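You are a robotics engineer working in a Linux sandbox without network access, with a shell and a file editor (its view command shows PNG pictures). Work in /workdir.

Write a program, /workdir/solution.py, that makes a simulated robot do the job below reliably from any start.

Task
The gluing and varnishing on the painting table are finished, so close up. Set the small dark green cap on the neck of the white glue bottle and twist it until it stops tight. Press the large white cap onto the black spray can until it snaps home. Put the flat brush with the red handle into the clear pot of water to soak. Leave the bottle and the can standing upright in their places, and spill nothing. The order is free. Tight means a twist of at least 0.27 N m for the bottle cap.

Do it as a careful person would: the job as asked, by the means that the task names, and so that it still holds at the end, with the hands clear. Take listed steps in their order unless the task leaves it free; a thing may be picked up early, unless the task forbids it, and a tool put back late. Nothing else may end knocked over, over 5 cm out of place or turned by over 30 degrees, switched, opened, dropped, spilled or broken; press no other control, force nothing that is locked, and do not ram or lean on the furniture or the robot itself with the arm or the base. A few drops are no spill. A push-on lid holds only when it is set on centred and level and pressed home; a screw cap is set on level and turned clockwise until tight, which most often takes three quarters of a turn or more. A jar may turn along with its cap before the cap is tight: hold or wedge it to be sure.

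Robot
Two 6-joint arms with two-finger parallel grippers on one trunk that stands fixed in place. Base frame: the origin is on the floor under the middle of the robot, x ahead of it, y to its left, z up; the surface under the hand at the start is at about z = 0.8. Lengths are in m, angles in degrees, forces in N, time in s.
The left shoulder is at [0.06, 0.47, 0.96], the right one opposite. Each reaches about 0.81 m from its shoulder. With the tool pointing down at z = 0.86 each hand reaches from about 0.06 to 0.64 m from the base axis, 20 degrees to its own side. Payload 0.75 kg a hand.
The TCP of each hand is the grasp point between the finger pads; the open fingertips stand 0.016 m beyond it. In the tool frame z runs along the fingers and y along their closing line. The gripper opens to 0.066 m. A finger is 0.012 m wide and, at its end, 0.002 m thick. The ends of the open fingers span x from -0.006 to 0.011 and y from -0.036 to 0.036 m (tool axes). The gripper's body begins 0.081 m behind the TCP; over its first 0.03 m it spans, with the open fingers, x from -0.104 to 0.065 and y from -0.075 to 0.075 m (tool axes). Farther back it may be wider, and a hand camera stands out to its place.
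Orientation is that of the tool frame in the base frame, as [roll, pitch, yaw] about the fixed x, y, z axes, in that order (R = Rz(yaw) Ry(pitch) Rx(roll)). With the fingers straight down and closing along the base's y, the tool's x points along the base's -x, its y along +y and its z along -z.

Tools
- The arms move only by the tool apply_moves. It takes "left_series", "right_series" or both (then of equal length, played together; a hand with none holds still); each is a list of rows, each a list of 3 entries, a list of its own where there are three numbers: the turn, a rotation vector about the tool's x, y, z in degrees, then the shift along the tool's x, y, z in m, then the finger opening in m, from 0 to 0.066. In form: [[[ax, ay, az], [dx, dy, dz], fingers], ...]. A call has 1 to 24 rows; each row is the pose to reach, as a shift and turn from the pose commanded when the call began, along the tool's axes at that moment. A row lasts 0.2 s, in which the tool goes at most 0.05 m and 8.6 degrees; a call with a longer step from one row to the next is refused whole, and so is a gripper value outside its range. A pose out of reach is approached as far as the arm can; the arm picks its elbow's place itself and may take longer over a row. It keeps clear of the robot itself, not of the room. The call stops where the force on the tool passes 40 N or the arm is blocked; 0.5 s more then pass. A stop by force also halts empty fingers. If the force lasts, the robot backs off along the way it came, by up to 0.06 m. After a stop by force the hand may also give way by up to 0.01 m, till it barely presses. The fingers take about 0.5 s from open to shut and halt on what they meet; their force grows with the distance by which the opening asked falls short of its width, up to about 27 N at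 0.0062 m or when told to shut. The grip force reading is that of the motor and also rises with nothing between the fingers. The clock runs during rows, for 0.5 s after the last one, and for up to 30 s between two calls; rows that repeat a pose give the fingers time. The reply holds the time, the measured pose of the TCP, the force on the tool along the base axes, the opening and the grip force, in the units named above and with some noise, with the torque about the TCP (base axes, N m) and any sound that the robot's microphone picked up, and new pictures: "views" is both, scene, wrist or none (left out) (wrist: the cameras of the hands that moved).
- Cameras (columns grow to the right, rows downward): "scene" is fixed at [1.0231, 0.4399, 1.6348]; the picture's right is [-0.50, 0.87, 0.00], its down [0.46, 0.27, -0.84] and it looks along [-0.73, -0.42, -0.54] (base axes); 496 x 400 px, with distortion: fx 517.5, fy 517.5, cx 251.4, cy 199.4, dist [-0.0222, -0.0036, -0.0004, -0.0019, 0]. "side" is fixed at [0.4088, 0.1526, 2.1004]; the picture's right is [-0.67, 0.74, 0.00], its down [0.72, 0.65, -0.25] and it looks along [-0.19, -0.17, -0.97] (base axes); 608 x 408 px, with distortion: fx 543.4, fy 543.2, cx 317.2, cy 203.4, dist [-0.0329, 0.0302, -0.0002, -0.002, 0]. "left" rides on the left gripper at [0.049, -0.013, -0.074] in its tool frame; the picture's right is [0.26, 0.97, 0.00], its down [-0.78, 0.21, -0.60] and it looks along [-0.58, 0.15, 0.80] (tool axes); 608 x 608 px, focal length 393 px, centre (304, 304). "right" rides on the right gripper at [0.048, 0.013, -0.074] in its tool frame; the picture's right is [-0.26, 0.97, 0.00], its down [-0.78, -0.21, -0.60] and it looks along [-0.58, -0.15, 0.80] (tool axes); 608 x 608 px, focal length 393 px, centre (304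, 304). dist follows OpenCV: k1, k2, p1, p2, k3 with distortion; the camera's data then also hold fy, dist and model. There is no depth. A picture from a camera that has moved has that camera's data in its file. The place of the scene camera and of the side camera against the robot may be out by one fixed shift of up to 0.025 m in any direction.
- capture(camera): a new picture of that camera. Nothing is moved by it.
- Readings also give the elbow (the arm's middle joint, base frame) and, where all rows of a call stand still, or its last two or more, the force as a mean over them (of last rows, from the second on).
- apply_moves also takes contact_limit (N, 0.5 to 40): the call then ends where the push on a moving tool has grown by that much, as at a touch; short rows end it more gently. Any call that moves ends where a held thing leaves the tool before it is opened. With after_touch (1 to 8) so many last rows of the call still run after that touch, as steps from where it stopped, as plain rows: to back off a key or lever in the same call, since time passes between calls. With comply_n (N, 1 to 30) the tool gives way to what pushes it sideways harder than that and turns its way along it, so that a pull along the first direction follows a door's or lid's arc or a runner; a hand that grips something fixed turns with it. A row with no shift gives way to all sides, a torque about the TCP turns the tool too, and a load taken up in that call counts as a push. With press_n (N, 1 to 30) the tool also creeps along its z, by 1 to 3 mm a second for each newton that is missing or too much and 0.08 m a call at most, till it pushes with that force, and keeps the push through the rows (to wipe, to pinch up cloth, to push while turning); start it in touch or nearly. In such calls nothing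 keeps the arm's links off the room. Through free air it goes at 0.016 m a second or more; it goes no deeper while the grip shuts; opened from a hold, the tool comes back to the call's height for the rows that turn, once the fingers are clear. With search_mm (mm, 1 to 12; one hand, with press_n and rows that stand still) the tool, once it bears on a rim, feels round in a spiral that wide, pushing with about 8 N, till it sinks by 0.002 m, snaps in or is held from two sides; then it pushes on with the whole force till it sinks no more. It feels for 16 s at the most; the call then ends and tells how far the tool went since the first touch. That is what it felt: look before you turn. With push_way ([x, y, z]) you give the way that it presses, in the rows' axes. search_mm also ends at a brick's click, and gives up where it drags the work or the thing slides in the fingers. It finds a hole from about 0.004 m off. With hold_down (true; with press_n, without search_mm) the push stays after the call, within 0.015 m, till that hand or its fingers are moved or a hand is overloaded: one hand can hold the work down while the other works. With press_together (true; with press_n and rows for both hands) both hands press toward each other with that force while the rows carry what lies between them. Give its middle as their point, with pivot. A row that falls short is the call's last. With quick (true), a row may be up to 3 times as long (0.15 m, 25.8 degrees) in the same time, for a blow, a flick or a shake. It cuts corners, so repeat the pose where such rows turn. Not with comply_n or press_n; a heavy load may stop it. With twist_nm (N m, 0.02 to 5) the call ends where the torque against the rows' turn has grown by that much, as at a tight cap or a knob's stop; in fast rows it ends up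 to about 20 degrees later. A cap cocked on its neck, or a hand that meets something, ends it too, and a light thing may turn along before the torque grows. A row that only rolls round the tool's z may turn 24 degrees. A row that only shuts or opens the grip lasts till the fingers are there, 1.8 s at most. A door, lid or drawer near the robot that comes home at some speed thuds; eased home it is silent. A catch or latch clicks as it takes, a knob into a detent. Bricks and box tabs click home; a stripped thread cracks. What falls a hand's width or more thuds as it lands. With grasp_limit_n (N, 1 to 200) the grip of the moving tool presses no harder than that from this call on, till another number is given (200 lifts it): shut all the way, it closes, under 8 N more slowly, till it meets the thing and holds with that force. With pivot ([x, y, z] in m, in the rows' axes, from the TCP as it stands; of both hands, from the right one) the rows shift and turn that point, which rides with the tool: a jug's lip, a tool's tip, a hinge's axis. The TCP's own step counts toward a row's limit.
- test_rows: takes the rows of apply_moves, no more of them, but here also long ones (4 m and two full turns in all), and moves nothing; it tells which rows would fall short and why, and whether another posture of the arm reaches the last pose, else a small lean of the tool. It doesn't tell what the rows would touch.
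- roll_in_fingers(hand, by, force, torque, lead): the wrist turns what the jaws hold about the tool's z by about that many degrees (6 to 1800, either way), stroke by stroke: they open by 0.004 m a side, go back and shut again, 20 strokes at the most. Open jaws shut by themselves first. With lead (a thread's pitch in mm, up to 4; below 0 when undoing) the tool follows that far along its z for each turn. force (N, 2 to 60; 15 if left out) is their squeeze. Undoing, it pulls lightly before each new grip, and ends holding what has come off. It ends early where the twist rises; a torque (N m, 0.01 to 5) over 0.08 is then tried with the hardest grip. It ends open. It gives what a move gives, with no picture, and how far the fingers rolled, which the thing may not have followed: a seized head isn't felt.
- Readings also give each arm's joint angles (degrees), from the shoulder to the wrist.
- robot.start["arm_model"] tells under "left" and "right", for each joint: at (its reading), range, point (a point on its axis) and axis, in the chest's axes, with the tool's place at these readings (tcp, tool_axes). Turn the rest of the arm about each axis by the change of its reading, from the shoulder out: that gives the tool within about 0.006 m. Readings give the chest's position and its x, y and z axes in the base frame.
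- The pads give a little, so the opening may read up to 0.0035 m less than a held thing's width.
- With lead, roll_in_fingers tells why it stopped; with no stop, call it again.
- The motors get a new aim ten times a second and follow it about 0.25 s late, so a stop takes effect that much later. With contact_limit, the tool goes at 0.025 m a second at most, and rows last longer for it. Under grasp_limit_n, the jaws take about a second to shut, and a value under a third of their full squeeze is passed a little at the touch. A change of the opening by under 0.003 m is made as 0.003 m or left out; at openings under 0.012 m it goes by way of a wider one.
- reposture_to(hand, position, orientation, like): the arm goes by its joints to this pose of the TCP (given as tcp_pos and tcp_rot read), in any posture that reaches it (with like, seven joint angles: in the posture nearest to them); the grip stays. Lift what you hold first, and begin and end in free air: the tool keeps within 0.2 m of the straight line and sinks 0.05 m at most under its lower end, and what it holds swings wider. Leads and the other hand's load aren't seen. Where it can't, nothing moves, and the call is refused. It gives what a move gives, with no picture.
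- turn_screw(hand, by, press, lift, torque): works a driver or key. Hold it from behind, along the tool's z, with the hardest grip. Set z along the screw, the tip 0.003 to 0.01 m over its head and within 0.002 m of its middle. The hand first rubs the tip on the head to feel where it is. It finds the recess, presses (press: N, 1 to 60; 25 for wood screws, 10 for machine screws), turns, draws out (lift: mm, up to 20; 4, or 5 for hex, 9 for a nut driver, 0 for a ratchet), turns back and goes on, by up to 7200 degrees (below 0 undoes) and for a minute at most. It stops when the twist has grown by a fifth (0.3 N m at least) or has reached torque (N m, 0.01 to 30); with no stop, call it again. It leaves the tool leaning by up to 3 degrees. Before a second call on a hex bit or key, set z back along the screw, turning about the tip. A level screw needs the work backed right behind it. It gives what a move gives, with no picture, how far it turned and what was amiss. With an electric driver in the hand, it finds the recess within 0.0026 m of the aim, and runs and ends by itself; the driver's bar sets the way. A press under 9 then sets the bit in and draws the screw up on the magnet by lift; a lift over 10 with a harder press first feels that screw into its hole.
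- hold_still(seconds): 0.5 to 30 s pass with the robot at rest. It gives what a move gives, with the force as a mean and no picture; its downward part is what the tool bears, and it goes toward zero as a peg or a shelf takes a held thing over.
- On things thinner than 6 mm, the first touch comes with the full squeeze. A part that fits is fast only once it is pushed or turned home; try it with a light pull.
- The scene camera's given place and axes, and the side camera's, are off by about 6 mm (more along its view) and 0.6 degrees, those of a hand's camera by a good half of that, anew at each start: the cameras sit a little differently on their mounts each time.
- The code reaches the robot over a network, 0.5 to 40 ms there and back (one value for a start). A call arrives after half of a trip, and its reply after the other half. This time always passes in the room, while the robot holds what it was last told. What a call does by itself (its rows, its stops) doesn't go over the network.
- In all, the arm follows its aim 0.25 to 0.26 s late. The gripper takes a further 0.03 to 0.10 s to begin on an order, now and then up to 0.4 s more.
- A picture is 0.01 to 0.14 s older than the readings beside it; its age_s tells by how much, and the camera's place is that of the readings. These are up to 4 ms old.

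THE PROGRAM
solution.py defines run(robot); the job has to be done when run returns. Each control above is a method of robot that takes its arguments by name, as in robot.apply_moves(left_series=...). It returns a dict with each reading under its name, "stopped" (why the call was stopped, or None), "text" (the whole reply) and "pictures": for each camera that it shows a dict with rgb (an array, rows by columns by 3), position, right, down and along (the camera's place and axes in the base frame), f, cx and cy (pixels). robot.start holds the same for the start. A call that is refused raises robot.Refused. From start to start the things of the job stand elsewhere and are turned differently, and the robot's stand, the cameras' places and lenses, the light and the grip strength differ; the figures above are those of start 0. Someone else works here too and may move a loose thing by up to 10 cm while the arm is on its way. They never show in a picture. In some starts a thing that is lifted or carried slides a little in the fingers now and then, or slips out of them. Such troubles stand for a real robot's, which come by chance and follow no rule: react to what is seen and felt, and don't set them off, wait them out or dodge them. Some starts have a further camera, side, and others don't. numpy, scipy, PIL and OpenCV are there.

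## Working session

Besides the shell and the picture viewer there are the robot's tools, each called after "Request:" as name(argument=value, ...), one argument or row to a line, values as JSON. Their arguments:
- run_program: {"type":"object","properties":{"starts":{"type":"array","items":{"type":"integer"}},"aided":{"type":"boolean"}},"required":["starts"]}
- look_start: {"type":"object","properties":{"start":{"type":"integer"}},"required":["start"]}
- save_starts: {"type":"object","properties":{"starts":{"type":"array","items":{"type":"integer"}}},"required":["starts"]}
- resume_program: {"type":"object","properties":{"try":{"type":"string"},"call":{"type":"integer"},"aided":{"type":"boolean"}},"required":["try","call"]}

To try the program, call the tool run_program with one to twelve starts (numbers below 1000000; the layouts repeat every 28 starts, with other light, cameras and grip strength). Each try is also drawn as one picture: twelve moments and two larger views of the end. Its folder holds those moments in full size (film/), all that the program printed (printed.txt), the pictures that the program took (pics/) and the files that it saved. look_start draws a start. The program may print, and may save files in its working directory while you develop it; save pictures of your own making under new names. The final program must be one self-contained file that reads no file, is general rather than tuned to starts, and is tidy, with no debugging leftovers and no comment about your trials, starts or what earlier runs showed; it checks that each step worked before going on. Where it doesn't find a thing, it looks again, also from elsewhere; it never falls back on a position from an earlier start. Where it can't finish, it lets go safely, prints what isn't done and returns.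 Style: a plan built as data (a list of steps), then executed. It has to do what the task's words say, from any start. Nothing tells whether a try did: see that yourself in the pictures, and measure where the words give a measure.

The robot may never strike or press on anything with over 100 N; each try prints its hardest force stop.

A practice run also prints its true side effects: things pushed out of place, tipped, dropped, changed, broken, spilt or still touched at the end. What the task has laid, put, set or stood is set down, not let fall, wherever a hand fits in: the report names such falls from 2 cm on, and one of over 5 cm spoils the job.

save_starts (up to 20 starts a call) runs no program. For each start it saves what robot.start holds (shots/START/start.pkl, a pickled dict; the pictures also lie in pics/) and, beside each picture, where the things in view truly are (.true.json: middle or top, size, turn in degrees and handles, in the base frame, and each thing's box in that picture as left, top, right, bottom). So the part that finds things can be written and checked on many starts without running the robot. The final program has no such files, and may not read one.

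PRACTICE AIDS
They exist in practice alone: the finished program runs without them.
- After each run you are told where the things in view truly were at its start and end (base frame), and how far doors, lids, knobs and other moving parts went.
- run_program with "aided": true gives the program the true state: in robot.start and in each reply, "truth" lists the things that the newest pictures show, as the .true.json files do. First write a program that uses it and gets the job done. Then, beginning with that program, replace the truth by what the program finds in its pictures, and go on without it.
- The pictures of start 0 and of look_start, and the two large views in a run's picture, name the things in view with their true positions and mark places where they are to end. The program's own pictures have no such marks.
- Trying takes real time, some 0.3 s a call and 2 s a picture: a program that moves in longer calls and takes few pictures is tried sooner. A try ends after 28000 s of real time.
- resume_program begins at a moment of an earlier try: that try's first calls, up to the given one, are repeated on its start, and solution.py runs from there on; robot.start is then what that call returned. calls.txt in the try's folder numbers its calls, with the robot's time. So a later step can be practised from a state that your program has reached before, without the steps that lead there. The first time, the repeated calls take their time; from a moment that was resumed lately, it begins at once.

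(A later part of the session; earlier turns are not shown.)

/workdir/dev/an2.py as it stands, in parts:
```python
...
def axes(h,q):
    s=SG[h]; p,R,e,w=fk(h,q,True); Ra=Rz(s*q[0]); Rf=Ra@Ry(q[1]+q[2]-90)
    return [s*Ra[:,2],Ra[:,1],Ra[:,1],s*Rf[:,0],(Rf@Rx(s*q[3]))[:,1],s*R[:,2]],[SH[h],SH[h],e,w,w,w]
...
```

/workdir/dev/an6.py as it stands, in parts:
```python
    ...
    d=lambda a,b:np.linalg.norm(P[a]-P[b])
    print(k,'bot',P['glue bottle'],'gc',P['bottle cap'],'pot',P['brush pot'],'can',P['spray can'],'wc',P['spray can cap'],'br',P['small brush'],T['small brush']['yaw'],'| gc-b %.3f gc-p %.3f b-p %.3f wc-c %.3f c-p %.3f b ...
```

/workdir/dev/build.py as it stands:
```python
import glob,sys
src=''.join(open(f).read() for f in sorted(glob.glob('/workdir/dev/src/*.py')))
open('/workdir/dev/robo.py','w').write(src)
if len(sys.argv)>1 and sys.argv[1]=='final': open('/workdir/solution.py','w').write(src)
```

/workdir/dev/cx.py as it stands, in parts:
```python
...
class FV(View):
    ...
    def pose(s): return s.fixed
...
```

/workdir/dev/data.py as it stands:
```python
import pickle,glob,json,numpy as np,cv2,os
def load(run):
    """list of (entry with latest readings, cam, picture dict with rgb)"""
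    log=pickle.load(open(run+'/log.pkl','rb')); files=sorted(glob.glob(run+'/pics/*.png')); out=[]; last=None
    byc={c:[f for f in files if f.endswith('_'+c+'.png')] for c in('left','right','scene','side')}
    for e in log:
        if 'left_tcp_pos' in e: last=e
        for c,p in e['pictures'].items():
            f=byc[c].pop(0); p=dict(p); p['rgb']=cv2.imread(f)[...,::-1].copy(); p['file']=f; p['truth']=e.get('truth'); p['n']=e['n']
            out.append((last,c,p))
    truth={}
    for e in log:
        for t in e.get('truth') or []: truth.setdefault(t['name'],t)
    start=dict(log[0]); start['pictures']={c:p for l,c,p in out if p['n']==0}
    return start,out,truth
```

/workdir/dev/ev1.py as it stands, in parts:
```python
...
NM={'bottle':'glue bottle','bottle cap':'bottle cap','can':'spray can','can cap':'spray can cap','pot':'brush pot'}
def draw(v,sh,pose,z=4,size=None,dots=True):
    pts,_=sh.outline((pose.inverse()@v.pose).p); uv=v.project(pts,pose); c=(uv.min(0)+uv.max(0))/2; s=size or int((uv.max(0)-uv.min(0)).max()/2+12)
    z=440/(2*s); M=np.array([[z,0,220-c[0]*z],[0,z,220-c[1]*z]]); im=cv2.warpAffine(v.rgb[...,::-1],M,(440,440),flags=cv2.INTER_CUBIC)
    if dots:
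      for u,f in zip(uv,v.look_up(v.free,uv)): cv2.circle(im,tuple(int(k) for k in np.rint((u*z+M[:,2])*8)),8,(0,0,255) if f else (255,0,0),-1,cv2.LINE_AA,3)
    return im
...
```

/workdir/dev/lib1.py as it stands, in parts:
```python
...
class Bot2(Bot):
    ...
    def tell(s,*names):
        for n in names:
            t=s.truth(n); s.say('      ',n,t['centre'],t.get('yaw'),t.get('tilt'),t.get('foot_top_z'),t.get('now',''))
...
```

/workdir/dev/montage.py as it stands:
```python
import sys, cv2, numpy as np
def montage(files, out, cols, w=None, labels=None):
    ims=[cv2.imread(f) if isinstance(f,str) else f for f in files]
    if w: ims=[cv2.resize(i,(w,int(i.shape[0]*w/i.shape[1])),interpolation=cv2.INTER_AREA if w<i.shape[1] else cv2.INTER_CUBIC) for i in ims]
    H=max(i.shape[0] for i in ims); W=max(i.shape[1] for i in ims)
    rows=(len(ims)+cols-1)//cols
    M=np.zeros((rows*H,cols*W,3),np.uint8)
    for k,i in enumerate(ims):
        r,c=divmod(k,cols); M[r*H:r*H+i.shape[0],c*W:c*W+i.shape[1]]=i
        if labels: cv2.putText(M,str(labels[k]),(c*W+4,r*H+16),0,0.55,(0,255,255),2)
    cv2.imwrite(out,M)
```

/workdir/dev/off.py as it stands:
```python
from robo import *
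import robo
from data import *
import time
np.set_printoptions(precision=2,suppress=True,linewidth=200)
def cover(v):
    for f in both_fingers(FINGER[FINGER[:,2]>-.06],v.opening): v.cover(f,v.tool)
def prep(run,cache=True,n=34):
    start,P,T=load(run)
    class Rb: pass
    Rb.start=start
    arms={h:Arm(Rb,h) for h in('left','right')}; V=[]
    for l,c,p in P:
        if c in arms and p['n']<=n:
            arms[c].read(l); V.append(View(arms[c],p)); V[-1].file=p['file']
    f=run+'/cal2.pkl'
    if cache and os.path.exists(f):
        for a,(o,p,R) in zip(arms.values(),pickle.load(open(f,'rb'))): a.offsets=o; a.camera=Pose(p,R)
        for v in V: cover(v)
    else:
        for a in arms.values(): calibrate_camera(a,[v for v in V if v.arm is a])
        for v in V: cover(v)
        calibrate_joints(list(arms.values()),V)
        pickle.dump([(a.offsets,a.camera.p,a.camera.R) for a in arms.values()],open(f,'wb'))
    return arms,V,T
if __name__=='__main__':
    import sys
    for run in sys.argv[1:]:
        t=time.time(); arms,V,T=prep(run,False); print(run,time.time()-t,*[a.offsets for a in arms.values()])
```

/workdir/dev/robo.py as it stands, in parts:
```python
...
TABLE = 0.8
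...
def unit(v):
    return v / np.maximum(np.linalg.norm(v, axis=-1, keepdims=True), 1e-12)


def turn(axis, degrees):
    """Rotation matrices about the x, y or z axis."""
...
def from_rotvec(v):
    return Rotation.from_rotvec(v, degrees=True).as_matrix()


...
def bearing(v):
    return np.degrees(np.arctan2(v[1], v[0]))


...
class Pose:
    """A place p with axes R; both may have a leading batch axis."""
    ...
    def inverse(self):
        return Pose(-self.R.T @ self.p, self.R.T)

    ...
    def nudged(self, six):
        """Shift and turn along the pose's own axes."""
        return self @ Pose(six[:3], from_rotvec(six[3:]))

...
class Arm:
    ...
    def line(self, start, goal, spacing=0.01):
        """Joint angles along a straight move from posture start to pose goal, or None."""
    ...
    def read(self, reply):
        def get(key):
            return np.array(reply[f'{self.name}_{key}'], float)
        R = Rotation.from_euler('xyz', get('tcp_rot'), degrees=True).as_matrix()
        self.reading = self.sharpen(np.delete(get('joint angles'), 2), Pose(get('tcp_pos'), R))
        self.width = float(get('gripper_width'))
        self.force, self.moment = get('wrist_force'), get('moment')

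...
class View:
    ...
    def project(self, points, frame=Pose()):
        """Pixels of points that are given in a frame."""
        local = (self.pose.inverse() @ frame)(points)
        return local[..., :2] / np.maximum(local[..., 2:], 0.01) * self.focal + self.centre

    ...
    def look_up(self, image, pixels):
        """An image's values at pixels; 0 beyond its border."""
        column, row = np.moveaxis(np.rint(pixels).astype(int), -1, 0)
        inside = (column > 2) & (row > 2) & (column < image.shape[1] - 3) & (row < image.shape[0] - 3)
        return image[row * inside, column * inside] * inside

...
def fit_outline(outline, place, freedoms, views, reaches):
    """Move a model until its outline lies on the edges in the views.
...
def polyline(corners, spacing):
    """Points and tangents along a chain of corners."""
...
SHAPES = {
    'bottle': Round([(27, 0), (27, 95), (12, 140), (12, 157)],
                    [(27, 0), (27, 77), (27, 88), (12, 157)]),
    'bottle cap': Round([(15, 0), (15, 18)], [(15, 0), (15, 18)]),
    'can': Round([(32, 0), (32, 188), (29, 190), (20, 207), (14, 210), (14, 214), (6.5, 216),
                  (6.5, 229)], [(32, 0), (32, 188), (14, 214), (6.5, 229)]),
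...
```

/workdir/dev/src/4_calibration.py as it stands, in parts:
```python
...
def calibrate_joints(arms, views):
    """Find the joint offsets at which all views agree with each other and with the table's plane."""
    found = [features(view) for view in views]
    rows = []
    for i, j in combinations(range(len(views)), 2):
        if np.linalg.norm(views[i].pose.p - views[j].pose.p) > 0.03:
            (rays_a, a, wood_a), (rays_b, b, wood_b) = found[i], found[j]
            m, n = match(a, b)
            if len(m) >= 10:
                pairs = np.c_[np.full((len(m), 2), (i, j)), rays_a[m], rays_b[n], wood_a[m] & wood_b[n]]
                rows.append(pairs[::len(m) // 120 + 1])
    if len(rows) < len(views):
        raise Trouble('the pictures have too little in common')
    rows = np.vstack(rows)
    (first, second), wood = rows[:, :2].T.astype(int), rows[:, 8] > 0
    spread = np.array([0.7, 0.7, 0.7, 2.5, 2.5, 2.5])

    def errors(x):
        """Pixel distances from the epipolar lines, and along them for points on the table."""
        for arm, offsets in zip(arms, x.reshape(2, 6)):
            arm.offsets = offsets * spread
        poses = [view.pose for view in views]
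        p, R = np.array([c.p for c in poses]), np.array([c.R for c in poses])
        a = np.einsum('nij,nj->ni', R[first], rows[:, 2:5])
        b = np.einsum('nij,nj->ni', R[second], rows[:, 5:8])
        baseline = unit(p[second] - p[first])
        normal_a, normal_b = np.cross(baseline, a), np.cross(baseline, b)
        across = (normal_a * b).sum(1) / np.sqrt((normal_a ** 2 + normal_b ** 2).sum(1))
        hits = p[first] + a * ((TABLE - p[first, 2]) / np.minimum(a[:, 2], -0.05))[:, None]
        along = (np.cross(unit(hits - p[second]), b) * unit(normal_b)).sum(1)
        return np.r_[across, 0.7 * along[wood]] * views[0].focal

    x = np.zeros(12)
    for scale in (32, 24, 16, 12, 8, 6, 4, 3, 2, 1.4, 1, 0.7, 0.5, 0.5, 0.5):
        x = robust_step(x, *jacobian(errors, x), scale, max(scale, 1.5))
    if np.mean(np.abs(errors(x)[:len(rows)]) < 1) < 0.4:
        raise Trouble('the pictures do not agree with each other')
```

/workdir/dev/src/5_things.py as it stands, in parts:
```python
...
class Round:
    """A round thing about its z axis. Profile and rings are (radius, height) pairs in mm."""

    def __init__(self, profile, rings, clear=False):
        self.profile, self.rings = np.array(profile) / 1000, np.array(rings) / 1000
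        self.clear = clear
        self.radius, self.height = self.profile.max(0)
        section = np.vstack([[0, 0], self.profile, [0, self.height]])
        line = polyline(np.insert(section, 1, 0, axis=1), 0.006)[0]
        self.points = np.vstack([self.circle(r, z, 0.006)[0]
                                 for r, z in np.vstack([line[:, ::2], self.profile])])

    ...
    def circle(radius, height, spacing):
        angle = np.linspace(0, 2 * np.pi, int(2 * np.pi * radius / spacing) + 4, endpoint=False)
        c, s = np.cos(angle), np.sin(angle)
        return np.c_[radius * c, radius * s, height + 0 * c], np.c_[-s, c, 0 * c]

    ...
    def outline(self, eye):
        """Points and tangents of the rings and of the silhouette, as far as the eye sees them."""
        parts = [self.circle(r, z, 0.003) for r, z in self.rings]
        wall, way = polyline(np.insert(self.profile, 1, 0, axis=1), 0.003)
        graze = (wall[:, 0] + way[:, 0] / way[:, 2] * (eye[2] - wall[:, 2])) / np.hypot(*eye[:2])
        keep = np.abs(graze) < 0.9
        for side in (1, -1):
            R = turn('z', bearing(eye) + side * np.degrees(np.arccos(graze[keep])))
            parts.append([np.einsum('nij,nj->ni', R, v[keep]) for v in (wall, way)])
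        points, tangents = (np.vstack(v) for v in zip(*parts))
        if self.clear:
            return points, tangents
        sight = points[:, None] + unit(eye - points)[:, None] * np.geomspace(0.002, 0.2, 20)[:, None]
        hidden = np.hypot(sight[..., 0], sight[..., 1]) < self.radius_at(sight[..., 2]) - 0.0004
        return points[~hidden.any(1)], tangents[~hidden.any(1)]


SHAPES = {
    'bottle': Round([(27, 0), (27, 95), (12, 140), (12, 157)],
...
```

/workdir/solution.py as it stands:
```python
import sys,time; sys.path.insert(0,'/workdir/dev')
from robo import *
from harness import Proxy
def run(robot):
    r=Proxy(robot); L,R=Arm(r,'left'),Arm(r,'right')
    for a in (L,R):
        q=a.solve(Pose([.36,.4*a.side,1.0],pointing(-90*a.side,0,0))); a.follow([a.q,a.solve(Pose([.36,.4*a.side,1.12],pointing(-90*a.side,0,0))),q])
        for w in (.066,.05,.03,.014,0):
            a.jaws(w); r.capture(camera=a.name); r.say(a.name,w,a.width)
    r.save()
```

View /workdir/view/a.png

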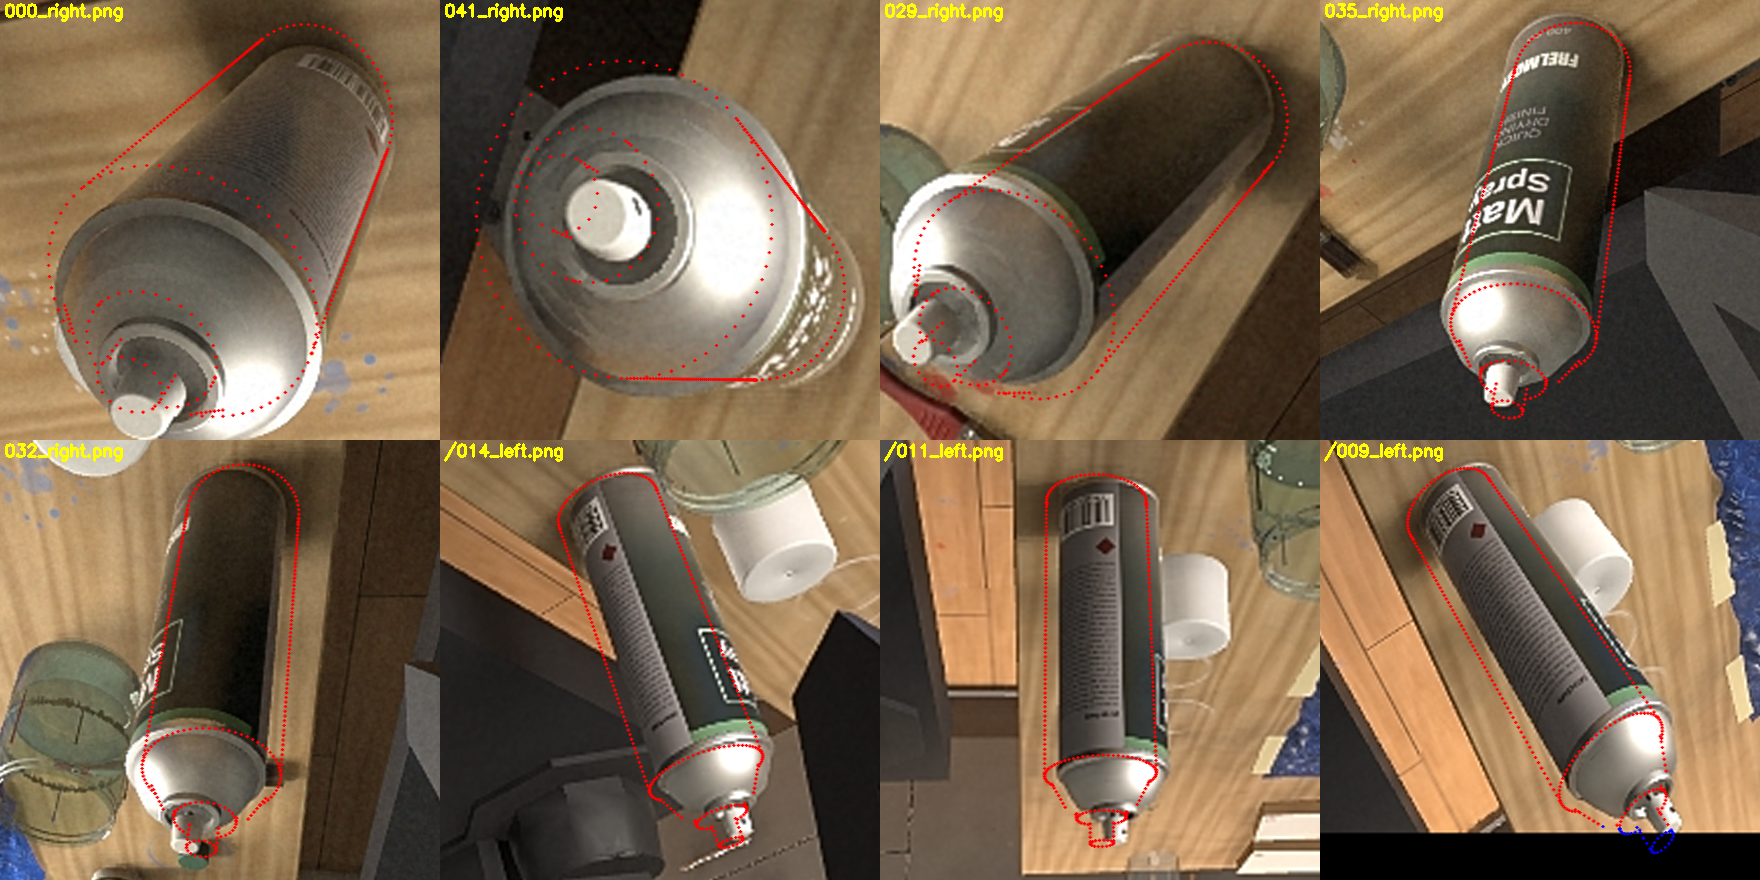

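```bash
cd /workdir/dev; python - <<'E'
s=open('src/4_calibration.py').read()
s=s.replace('''    """Find the joint offsets at which all views agree with each other and with the table's plane."""''','''    """Find the joint offsets at which all views agree with each other and with the table's plane.

    Each camera may also lean a little about the fingertips, which the fingers alone cannot tell.
    """''')
s=s.replace('''    spread = np.array([0.7, 0.7, 0.7, 2.5, 2.5, 2.5])

''','''    spread = np.array([0.7, 0.7, 0.7, 2.5, 2.5, 2.5, 0.3, 0.3])
    cameras = [arm.camera for arm in arms]

''')
s=s.replace('''        for arm, offsets in zip(arms, x.reshape(2, 6)):
            arm.offsets = offsets * spread
''','''        for arm, camera, angles in zip(arms, cameras, x.reshape(2, 8) * spread):
            arm.offsets, arm.camera = angles[:6], Pose(R=from_rotvec([*angles[6:], 0])) @ camera
''')
s=s.replace("x = np.zeros(12)","x = np.zeros(16)")
open('src/4_calibration.py','w').write(s)
E
python build.py; python off.py ../runs/01[235]_*
cat > ev2.py <<'E'
from off import *
from ev1 import draw,NM
from montage import montage
import sys
RUNS=sorted(glob.glob('../runs/01[235]_*'))
def fitall(run):
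    arms,V,T=prep(run); P={}
    for n,tn in NM.items():
        sh=SHAPES[n]; p=np.array([*T[tn]['centre'][:2],TABLE])
        P[n]=fit_outline(sh.outline,lambda x:Pose(p+x*[.01,.01,.002]),3,V,(16,12,8,6,4,3,2))
    return arms,V,T,P
if __name__=='__main__':
  ims=[]
  for run in RUNS:
    arms,V,T,P=fitall(run)
    print(run[-10:],*[f'{(P[n][0].p-[*T[NM[n]]["centre"][:2],TABLE])*1e3} {P[n][1]:.2f}' for n in P])
    for n in sys.argv[1:]:
        sh=SHAPES[n]; p=P[n][0]
        ims+=[(v.look_up(v.free,v.project(sh.points,p)).mean()**5/np.linalg.norm(v.pose.p-p.p-[0,0,sh.height]),n,draw(v,sh,p)) for v in V]
  ims.sort(key=lambda a:-a[0])
  montage([i[2] for n in sys.argv[1:] for i in [j for j in ims if j[1]==n][:12//len(sys.argv[1:])]],'../view/a.png',4)
E
python ev2.py bottle pot 'bottle cap'
```

```text
../runs/012_start0 5.572833061218262 [-0.15 -0.05 -0.19  0.3   0.21  1.89] [ 0.13  0.17 -0.47 -0.38  0.52 -1.22]
../runs/012_start1 5.650668621063232 [ 0.24  0.03  0.08 -1.15  0.77 -0.72] [-0.2  -0.34  0.56  0.44 -0.56 -1.3 ]
../runs/013_start2 5.492859125137329 [-0.41  0.3  -0.4   1.26 -0.54  1.08] [-1.    0.3  -0.4   2.8  -0.55 -2.94]
../runs/013_start3 5.571088075637817 [ 0.05 -0.09  0.14  1.03 -1.67 -2.12] [ 0.62  0.35 -0.24 -3.34  0.43  1.41]
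../runs/015_start4 4.200335264205933 [-0.81  0.26 -0.14  1.27  0.79 -2.91] [-0.44  0.14 -0.28  1.91 -0.24 -1.43]
../runs/015_start5 5.0034449100494385 [-0.47 -0.19  0.03  0.68 -0.88 -0.6 ] [ 1.17  0.33 -0.44 -3.48 -1.71 -5.3 ]
012_start0 [ 0.96 -0.74  0.75] 0.78 [ 0.3  -1.18 -0.37] 0.67 [ 1.08 -0.62  0.41] 0.71 [ 1.39 -1.24 -0.22] 0.75 [ 1.09 -1.14  1.33] 0.62
012_start1 [-0.79  1.31 -0.16] 0.78 [-0.99  0.68 -0.35] 0.84 [0.26 1.11 0.19] 0.75 [ 0.72  0.87 -0.46] 0.91 [0.17 1.1  1.49] 0.64
013_start2 [ 3.18 -1.12 -0.66] 0.73 [ 2.68 -0.46 -0.18] 0.70 [ 3.25  0.95 -0.84] 0.67 [ 3.09  0.8  -1.55] 0.82 [ 3.22  0.04 -0.14] 0.66
013_start3 [ 4.23 -2.74  0.04] 0.77 [ 3.71 -2.41  0.48] 0.70 [ 2.61 -4.44 -0.3 ] 0.72 [ 1.29 -3.53 -1.88] 0.92 [ 3.28 -3.39  0.73] 0.66
015_start4 [-0.53  1.6  -0.56] 0.81 [-1.04  0.65 -1.04] 0.76 [ 1.22  2.9  -0.35] 0.70 [ 1.57  1.87 -1.23] 0.90 [0.31 2.35 0.69] 0.63
015_start5 [6.12 1.12 0.76] 0.80 [6.18 0.76 0.68] 0.76 [ 7.49 -1.13  0.83] 0.70 [ 8.56 -0.75 -1.44] 0.82 [8.07 0.49 1.35] 0.67
```

View /workdir/view/a.png

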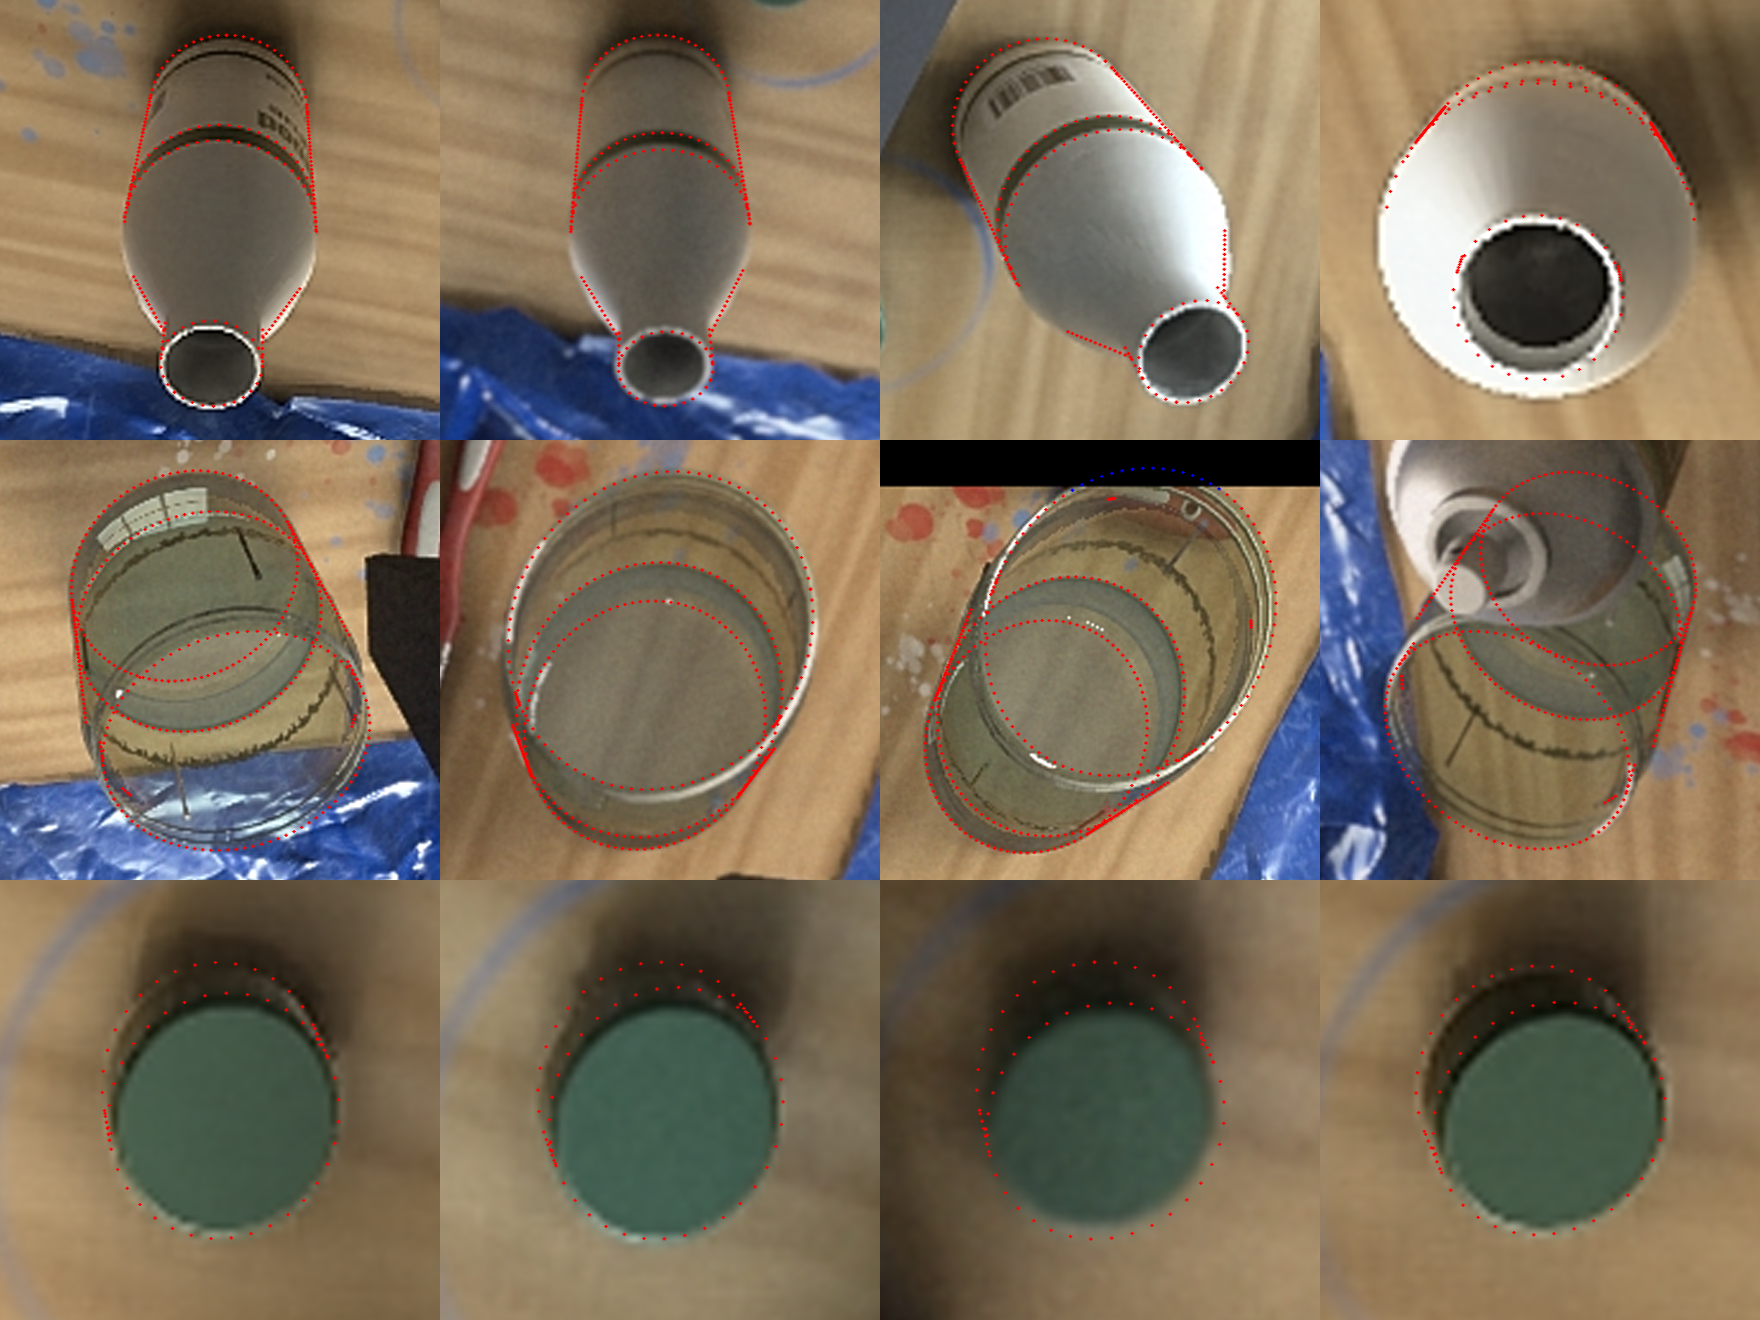

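```bash
cd /workdir/dev; cat > tomo.py <<'E'
from ev2 import *
D=[fitall(r) for r in RUNS]
def tomo(n,r0,r1,z0,z1,res):
    sh=SHAPES[n]; r=np.arange(r0,r1,res)/1e3; z=np.arange(z1,z0,-res)/1e3; acc=np.zeros((len(z),len(r))); W=acc*0+1e-9
    ang=np.radians(np.arange(0,360,10)); c,s=np.cos(ang),np.sin(ang)
    pts=np.stack(np.broadcast_arrays(r[None,:,None]*c,r[None,:,None]*s,z[:,None,None]),-1)
    for arms,V,T,P in D:
        pose=P[n][0]
        for v in V:
            eye=(pose.inverse()@v.pose).p; d=np.linalg.norm(eye-[0,0,z.mean()])
            if d>.42: continue
            mid=pts[len(z)//2,len(r)//2]; u=v.project(mid,pose); ok=v.look_up(v.free,u)>0
            if ok.sum()<5: continue
            t=unit(v.project(mid+1e-4*np.c_[-s,c,0*c],pose)-u); nr=t[:,::-1]*[1,-1]
            uv=v.project(pts.reshape(-1,3),pose).reshape(-1,36,2)
            im=cv2.GaussianBlur(v.rgb.astype(np.float32),(0,0),.6)
            g=lambda k:cv2.remap(im,(uv+k*nr).astype(np.float32),None,cv2.INTER_CUBIC)
            e=np.linalg.norm(g(.5)-g(-.5),axis=2)**.7
            acc+=(e*ok).sum(1).reshape(acc.shape)/d**2; W+=ok.sum()/d**2
    a=acc/W; pk=(a==cv2.dilate(a,np.ones((7,7))))&(a>np.percentile(a,75))
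    print(n,sorted([(round(a[i,j],1).item(),round(r[j]*1e3,1).item(),round(z[i]*1e3,1).item()) for i,j in zip(*np.nonzero(pk))])[::-1][:8])
    im=cv2.applyColorMap(np.uint8(255*(a-a.min())/(a.max()-a.min())),cv2.COLORMAP_INFERNO); k=min(400/im.shape[0],400/im.shape[1])
    im=cv2.resize(im,None,fx=k,fy=k); cv2.putText(im,f'{n} r{r0}-{r1} z{z0}-{z1}',(2,12),0,.45,(255,255,255)); return im
montage([tomo(*a) for a in [('bottle',5,20,145,165,.2),('bottle',20,35,65,100,.3),('bottle',18,35,-5,25,.3),('bottle cap',9,20,-5,24,.2),('can',2,22,200,236,.3),('can',22,38,170,200,.25),('can cap',24,38,44,62,.2),('can cap',24,40,-6,14,.2),('pot',34,52,100,128,.3),('pot',36,54,25,60,.3),('pot',36,54,-6,15,.3),('can',24,40,-6,14,.2)]],'../view/a.png',4)
E
time python tomo.py
```

```text
bottle [(22.5, 10.6, 156.8)]
bottle [(10.3, 27.8, 88.0), (10.3, 27.5, 77.8), (8.2, 27.2, 97.6), (8.1, 27.5, 95.2)]
bottle [(6.7, 20.1, -4.4), (6.0, 26.7, 2.8), (5.9, 24.6, -3.5), (5.8, 26.1, 1.3), (5.3, 27.6, 6.4), (5.1, 27.3, 15.1), (5.1, 22.8, 1.9), (5.0, 26.7, 12.7)]
bottle cap [(10.0, 13.8, 18.8), (5.6, 18.6, 3.0)]
can [(18.0, 5.9, 228.8), (12.1, 10.7, 213.2), (11.9, 13.4, 212.9), (11.4, 12.5, 211.1), (11.1, 7.1, 216.8), (10.0, 13.7, 209.0), (8.7, 2.0, 233.0), (8.0, 2.3, 200.6)]
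can [(11.9, 32.5, 188.2), (8.9, 29.2, 189.5), (8.7, 31.0, 191.5), (6.9, 33.0, 178.8), (6.7, 27.2, 198.8)]
can cap [(15.4, 31.6, 54.0)]
can cap [(8.9, 33.6, 0.8), (4.5, 39.8, 14.0)]
pot [(11.4, 44.5, 110.9), (11.3, 43.0, 114.8), (10.9, 44.2, 108.2), (10.7, 44.5, 113.3), (10.6, 43.0, 108.2), (10.6, 42.4, 110.0), (10.2, 42.4, 119.0), (7.3, 46.6, 104.0)]
pot [(8.7, 47.7, 60.0), (7.9, 46.2, 39.6), (7.5, 47.7, 37.5), (6.9, 47.4, 34.5), (6.4, 41.7, 47.7), (6.1, 51.3, 31.5), (6.0, 47.7, 46.5), (5.9, 47.4, 44.7)]
pot []
can [(5.8, 31.8, 10.6), (5.7, 32.4, 13.6), (5.7, 31.6, 9.8), (5.7, 29.0, 0.6), (5.6, 31.2, 7.6), (5.4, 31.2, -4.4), (5.4, 28.6, -2.2), (5.2, 29.4, 3.2)]/workdir/dev/tomo.py:22: RuntimeWarning: invalid value encountered in divide
  im=cv2.applyColorMap(np.uint8(255*(a-a.min())/(a.max()-a.min())),cv2.COLORMAP_INFERNO); k=min(400/im.shape[0],400/im.shape[1])
/workdir/dev/tomo.py:22: RuntimeWarning: invalid value encountered in cast
  im=cv2.applyColorMap(np.uint8(255*(a-a.min())/(a.max()-a.min())),cv2.COLORMAP_INFERNO); k=min(400/im.shape[0],400/im.shape[1])

real	0m14.989s
user	0m21.674s
sys	0m1.003s
```

View /workdir/view/a.png

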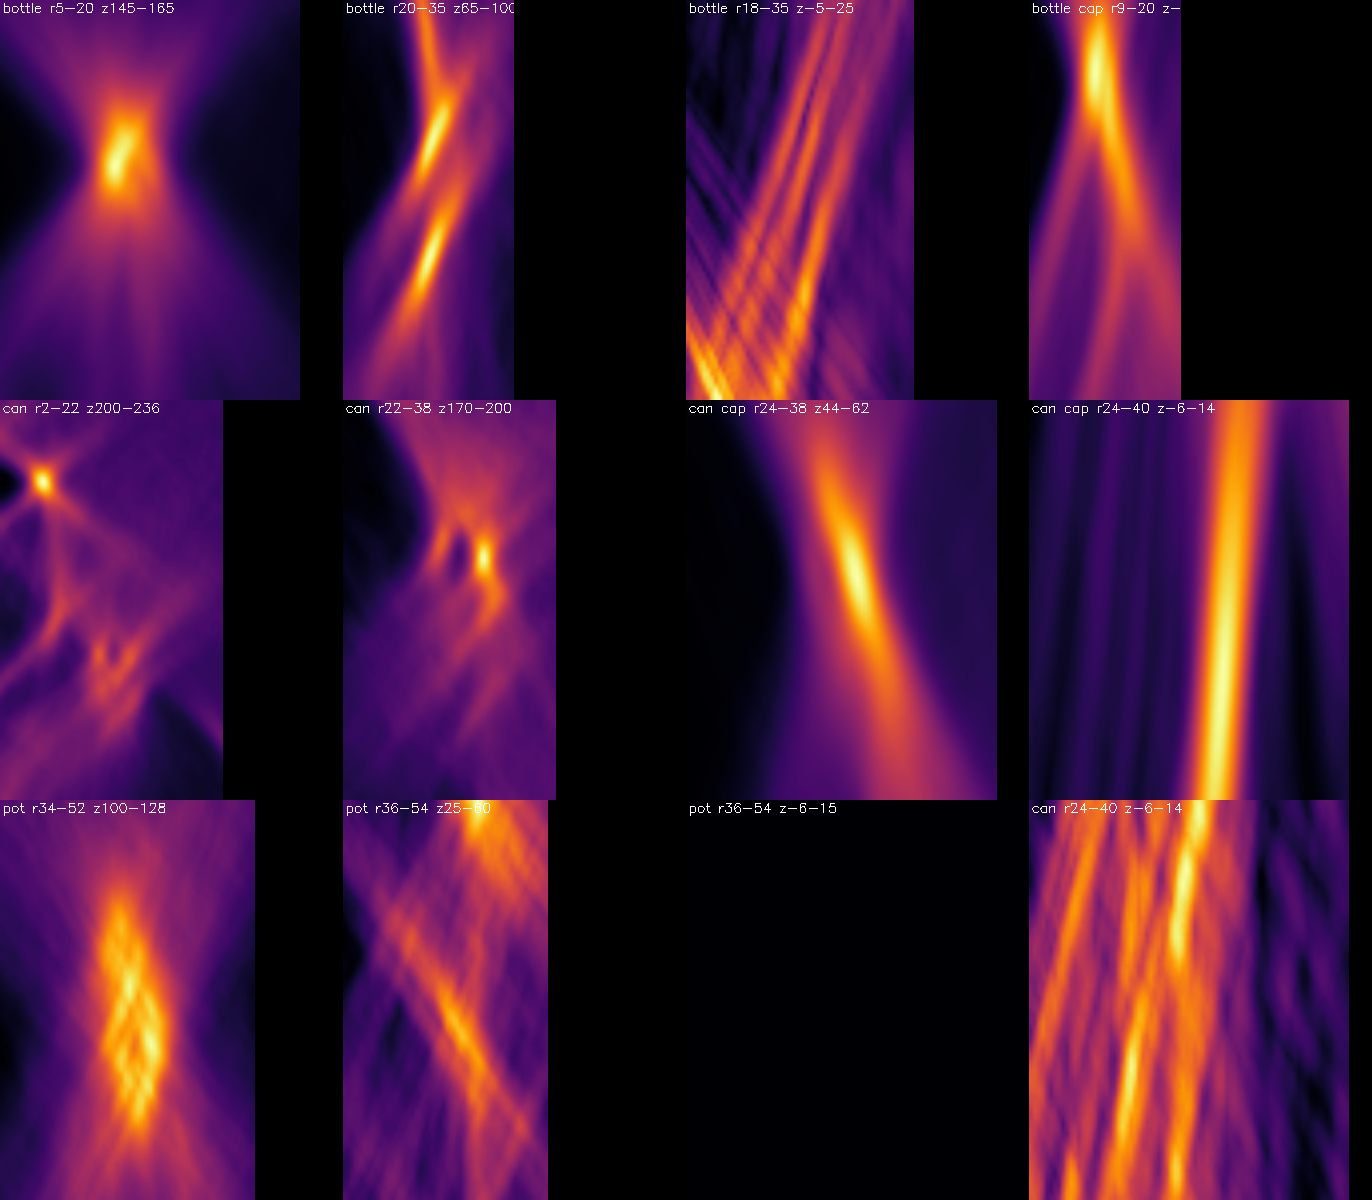

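```bash
cd /workdir/dev; cat > br.py <<'E'
from ev2 import *
ims=[]
for run in RUNS[1:5]:
    arms,V,T,P=fitall(run); b=T['small brush']
    sh=np.mean([P[n][0].p-[*T[NM[n]]['centre'][:2],TABLE] for n in ('bottle','pot','can cap')],0)
    B=Pose([b['centre'][0]+sh[0],b['centre'][1]+sh[1],TABLE],turn('z',b['yaw']))
    xs=np.arange(-110,110,.25)/1e3; ys=np.arange(25,-25,-.25)/1e3
    G=np.stack(np.broadcast_arrays(xs[None],ys[:,None],.005),-1).reshape(-1,3)
    def q(v):
        e=(B.inverse()@v.pose).p; return v.look_up(v.free,v.project(G[::50],B)).mean()**6*(e[2]/np.linalg.norm(e))**2/np.linalg.norm(e)
    for v in sorted(V,key=lambda v:-q(v))[:2]:
        im=cv2.remap(v.rgb[...,::-1],v.project(G,B).reshape(len(ys),-1,2).astype(np.float32),None,cv2.INTER_CUBIC)
        for k in range(-100,101,20): cv2.line(im,((k+110)*4,0),((k+110)*4,14),(0,255,255)); cv2.putText(im,str(k),((k+110)*4,26),0,.35,(0,255,255))
        for k in range(-20,21,5): cv2.line(im,(0,(25-k)*4),(14,(25-k)*4),(0,255,255))
        cv2.putText(im,str(np.round((B.inverse()@v.pose).p,2)),(20,190),0,.45,(255,255,255)); ims.append(im)
montage(ims,'../view/a.png',2)
E
python br.py
```

```text
(no output)
```

View /workdir/view/a.png

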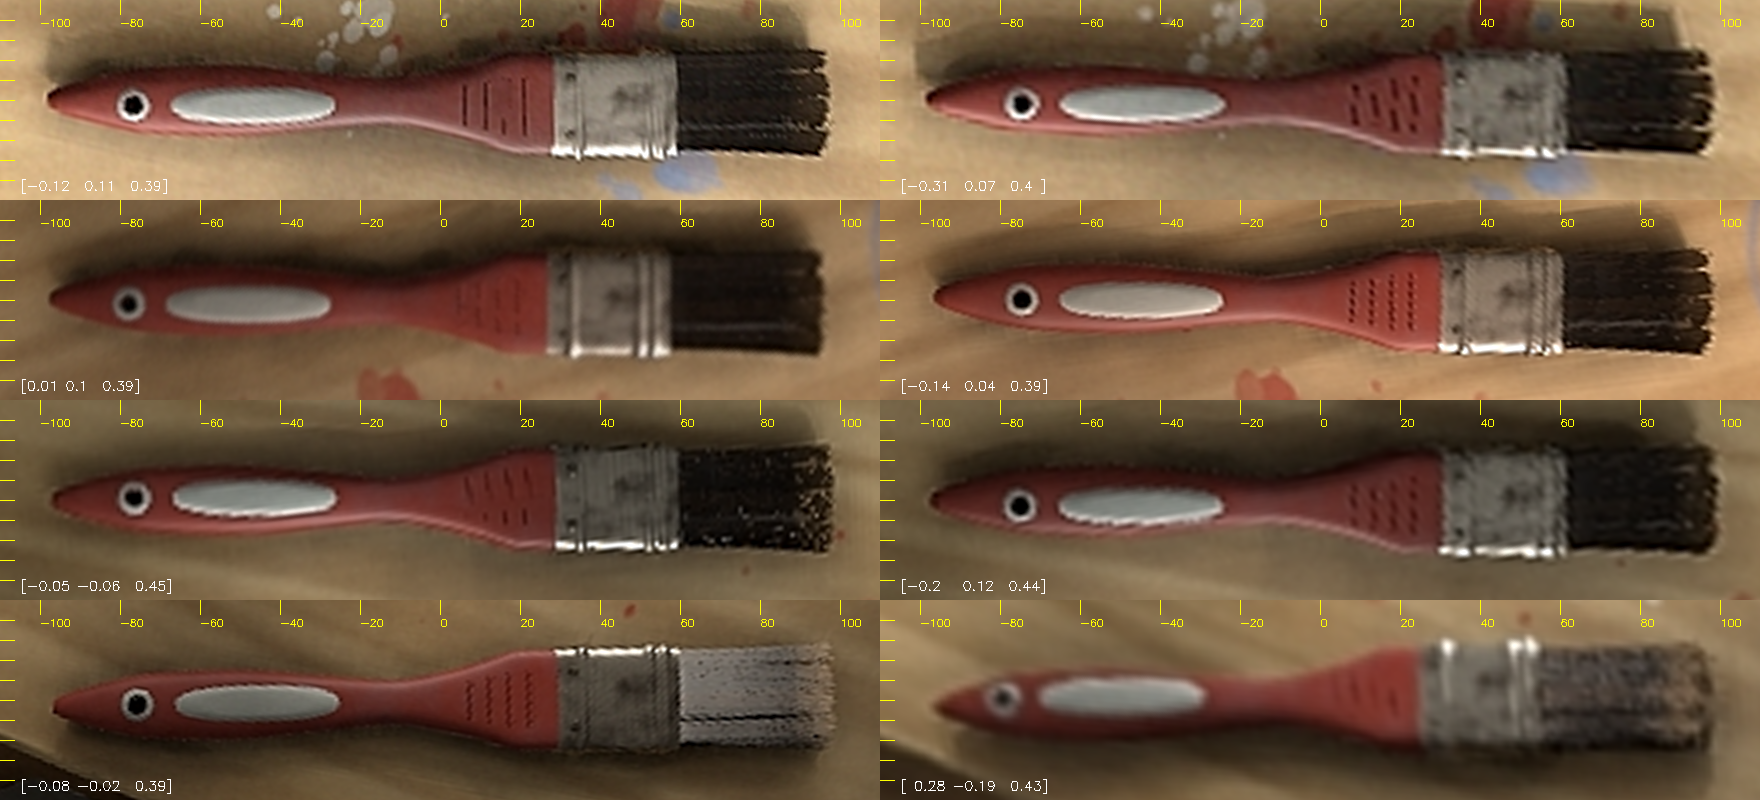

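```bash
cd /workdir/dev; python - <<'E'
s=open('src/5_things.py').read()
s=s[:s.index("SHAPES = {")]
s=s.replace('''    def __init__(self, profile, rings, clear=False):
        self.profile, self.rings = np.array(profile) / 1000, np.array(rings) / 1000
        self.clear = clear
''','''    yaws = [0]

    def __init__(self, profile, rings, clear=False):
        self.profile, self.clear = np.array(profile) / 1000, clear
        self.marks = [self.circle(r, z, min(0.003, r / 8)) for r, z in np.array(rings) / 1000]
''')
s=s.replace("parts = [self.circle(r, z, 0.003) for r, z in self.rings]","parts = list(self.marks)")
s+='''class Brush:
    """The flat brush: x runs from the handle's end to the bristles, and it lies on z = 0."""

    yaws = range(0, 360, 4)
    clear, height = False, 0.01
    SIDE = np.array([(-97, 1), (-90, 4), (-80, 6.3), (-65, 8), (-50, 8.3), (-35, 7.3), (-20, 5.3),
                     (-12, 5.2), (0, 7), (10, 10.3), (18, 12), (28, 12.3), (95, 12.5)]) / 1000
    INLAY = np.array([(-66.5, 0), (-64, 2.8), (-56, 4.3), (-38, 4.3), (-29, 2.8), (-26, 0)]) / 1000
    FERRULE = np.array([[(x, -11), (x, 11)] for x in (28.5, 59.5)]) / 1000
    GRIP, TIP = np.array([-0.048, 0, 0.005]), np.array([0.096, 0, 0.005])

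    def __init__(self):
        def mark(chains, height):
            lines = [polyline(np.insert(chain, 2, height, axis=1), 0.003) for chain in chains]
            return [np.vstack(parts) for parts in zip(*lines)]
        self.marks = [mark([self.SIDE, self.SIDE * [1, -1]], 0.005),
                      mark([self.INLAY, self.INLAY * [1, -1], *self.FERRULE], 0.009)]
        self.points = np.vstack([self.marks[0][0][::2] + [0, 0, z] for z in (-0.004, 0.004)])

    def outline(self, eye):
        return [np.vstack(parts) for parts in zip(*self.marks)]


SHAPES = {
    'bottle': Round([(27, 0), (27.3, 95), (12, 141), (12, 157)],
                    [(27, 0), (27.4, 77.6), (27.4, 87.6), (10.7, 157)]),
    'bottle cap': Round([(15, 0), (15, 17), (13.8, 18)], [(15, 0), (13.8, 18)]),
    'can': Round([(32.5, 0), (32.5, 188), (29, 190), (20, 205), (13.4, 209), (13.4, 213), (6.5, 214),
                  (5.9, 228.8)], [(32, 0), (32.5, 188.2), (13.4, 213), (5.9, 228.8)]),
    'can cap': Round([(33.4, 0), (31.7, 54)], [(33.4, 0), (31.7, 54)]),
    'pot': Round([(46.5, 0), (46.5, 97), (43, 106), (42.5, 119)],
                 [(46, 0), (46.2, 40), (42.5, 119)], clear=True),
    'brush': Brush(),
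}


# ---------------------------------------------------------------- finding the things

CELL = 0.002
GRID = np.stack(np.meshgrid(np.arange(0.15, 0.68, CELL), np.arange(-0.52, 0.52, CELL)), -1)


def shared_edges(views, height):
    """The edge directions, as doubled angles, that the views agree on in a level plane."""
    total, count = 0, 0.5
    for view in views:
        pixels = view.project(np.insert(GRID, 2, TABLE + height, axis=2)).astype(np.float32)
        flat = np.sqrt(cv2.remap(view.image, pixels, None, cv2.INTER_LINEAR))
        slope = cv2.Sobel(flat, -1, 1, 0) + 1j * cv2.Sobel(flat, -1, 0, 1)
        seen = cv2.erode(view.look_up(view.free, pixels), np.ones((3, 3)))
        total = total + seen * (slope ** 2).sum(2) / ((np.abs(slope) ** 2).sum(2) + 10)
        count = count + seen
    return np.complex64(total / count)


def candidates(shape, views, count=6):
    """The likeliest poses for a shape that stands on the table."""
    fields = [shared_edges(views, points[0, 2]) for points, _ in shape.marks]
    scores = np.zeros((len(shape.yaws), *GRID.shape[:2]), np.float32)
    half = int(np.abs(shape.points[:, :2]).max() / CELL) + 2
    for score, yaw in zip(scores, shape.yaws):
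        for field, mark in zip(fields, shape.marks):
            points, tangents = (v @ turn('z', yaw).T for v in mark)
            template = np.zeros((2 * half + 1, 2 * half + 1), np.complex64)
            column, row = np.rint(points[:, :2] / CELL).astype(int).T + half
            np.add.at(template, (row, column), -(tangents @ [1, 1j, 0]) ** 2)
            for part in (np.real, np.imag):
                score += cv2.filter2D(part(field), -1, part(template), borderType=cv2.BORDER_CONSTANT)
    best = scores.max(0)
    rows, columns = np.nonzero(best == cv2.dilate(best, np.ones((7, 7))))
    order = np.argsort(-best[rows, columns])[:count]
    return [Pose([*GRID[r, c], TABLE], turn('z', shape.yaws[scores[:, r, c].argmax()]))
            for r, c in zip(rows[order], columns[order])]


def fit_shape(shape, guess, spread, views, reaches=(12, 8, 5, 3, 2)):
    """Fit a shape from a guess that may be off by spread along and about its own axes."""
    return fit_outline(shape.outline, lambda x: guess.nudged(x * spread), 6, views, reaches)


def standing_spread(shape):
    return np.array([0.005, 0.005, 0.002, 0, 0, 3 * (len(shape.yaws) > 1)])


'''
open('src/5_things.py','w').write(s)
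E
python build.py
cat > ev3.py <<'E'
from ev2 import *
NM2=dict(NM,brush='small brush')
for run in RUNS:
    arms,V,T=prep(run); print(run)
    for n,tn in NM2.items():
        t=time.time(); sh=SHAPES[n]; C=candidates(sh,V,4); t1=time.time()-t
        F=[fit_shape(sh,c,standing_spread(sh),V,(6,4,3,2)) for c in C]
        print('  %-10s'%n,'%.1f %.1f'%(t1,time.time()-t),*['%3.0f:%.2f'%(np.linalg.norm(p.p[:2]-T[tn]['centre'][:2])*1e3,s) for p,s in F], (round(bearing(F[0][0].R[:,0])),T[tn]['yaw']) if n=='brush' else '')
E
python ev3.py
```

```text
../runs/012_start0
  bottle     1.9 2.4   1:0.83 510:0.40 412:0.40 297:0.43 
  bottle cap 0.9 1.3   1:0.78 351:0.54 397:0.46 272:0.51 
  can        1.9 2.5   1:0.68 260:0.45 331:0.47  26:0.41 
  can cap    0.9 1.4   2:0.75 104:0.46 504:0.40 233:0.50 
  pot        1.5 2.0   2:0.66 238:0.34 218:0.34 239:0.45 
  brush      5.5 5.8   2:0.74 497:0.52  74:0.49 465:0.41 (-90, -90.0)
../runs/012_start1
  bottle     1.7 2.3   2:0.84 496:0.40 385:0.44 483:0.40 
  bottle cap 0.8 1.3   1:0.92 108:0.42 122:0.43 408:0.51 
  can        1.7 2.3   1:0.73 215:0.53 141:0.50 266:0.46 
  can cap    0.8 1.3   1:0.91 282:0.49 143:0.50 153:0.53 
  pot        1.3 1.8   1:0.69 291:0.39 278:0.40 193:0.48 
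  brush      5.3 5.6   1:0.72   7:0.51 394:0.52 481:0.64 (90, 90.0)
../runs/013_start2
  bottle     1.7 2.3   3:0.75 499:0.40 651:0.30 485:0.40 
  bottle cap 0.8 1.3   3:0.83  59:0.39  94:0.44 148:0.48 
  can        1.7 2.3   3:0.66 118:0.41 267:0.44 210:0.46 
  can cap    0.8 1.3   3:0.86 272:0.47 120:0.44 596:0.47 
  pot        1.3 1.8   3:0.66 281:0.38 269:0.35 503:0.46 
  brush      5.0 5.4   3:0.73  42:0.44  52:0.48  51:0.44 (71, 71.0)
../runs/013_start3
  bottle     1.3 1.6   5:0.80 423:0.37 406:0.23 389:0.25 
  bottle cap 0.6 0.8   5:0.85 199:0.45 411:0.48 227:0.47 
  can        1.3 2.1   5:0.69 187:0.43  62:0.42 139:0.45 
  can cap    0.6 0.8   4:0.93 243:0.48 820:0.28 803:0.29 
  pot        1.1 1.5   5:0.70 265:0.35 252:0.36 266:0.32 
  brush      3.4 3.6   5:0.72 545:0.43  26:0.48 404:0.45 (99, 99.0)
../runs/015_start4
  bottle     1.5 2.0   2:0.84 363:0.40 324:0.47 246:0.24 
  bottle cap 0.6 0.8   1:0.88 407:0.52 126:0.55 314:0.45 
  can        1.2 1.6   4:0.70 308:0.44 357:0.48 228:0.45 
  can cap    0.6 0.8   2:0.93 195:0.51 737:0.29 767:0.28 
  pot        0.9 1.2   3:0.68 209:0.42 621:0.43 625:0.49 
  brush      3.4 3.7   2:0.71  46:0.47  65:0.49 305:0.59 (-66, -67.0)
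../runs/015_start5
  bottle     1.4 1.9   6:0.83 518:0.44 315:0.34 717:0.35 
  bottle cap 0.8 1.2   6:0.90 119:0.58 143:0.47 415:0.57 
  can        1.6 2.2   8:0.68 392:0.47 282:0.35 335:0.51 
  can cap    0.8 1.3   9:0.82 105:0.59 230:0.51 600:0.50 
  pot        1.2 1.7   8:0.73 240:0.41 199:0.37 545:0.34 
  brush      4.0 4.2   9:0.68 459:0.56 380:0.52 347:0.41 (180, 179.0)
```

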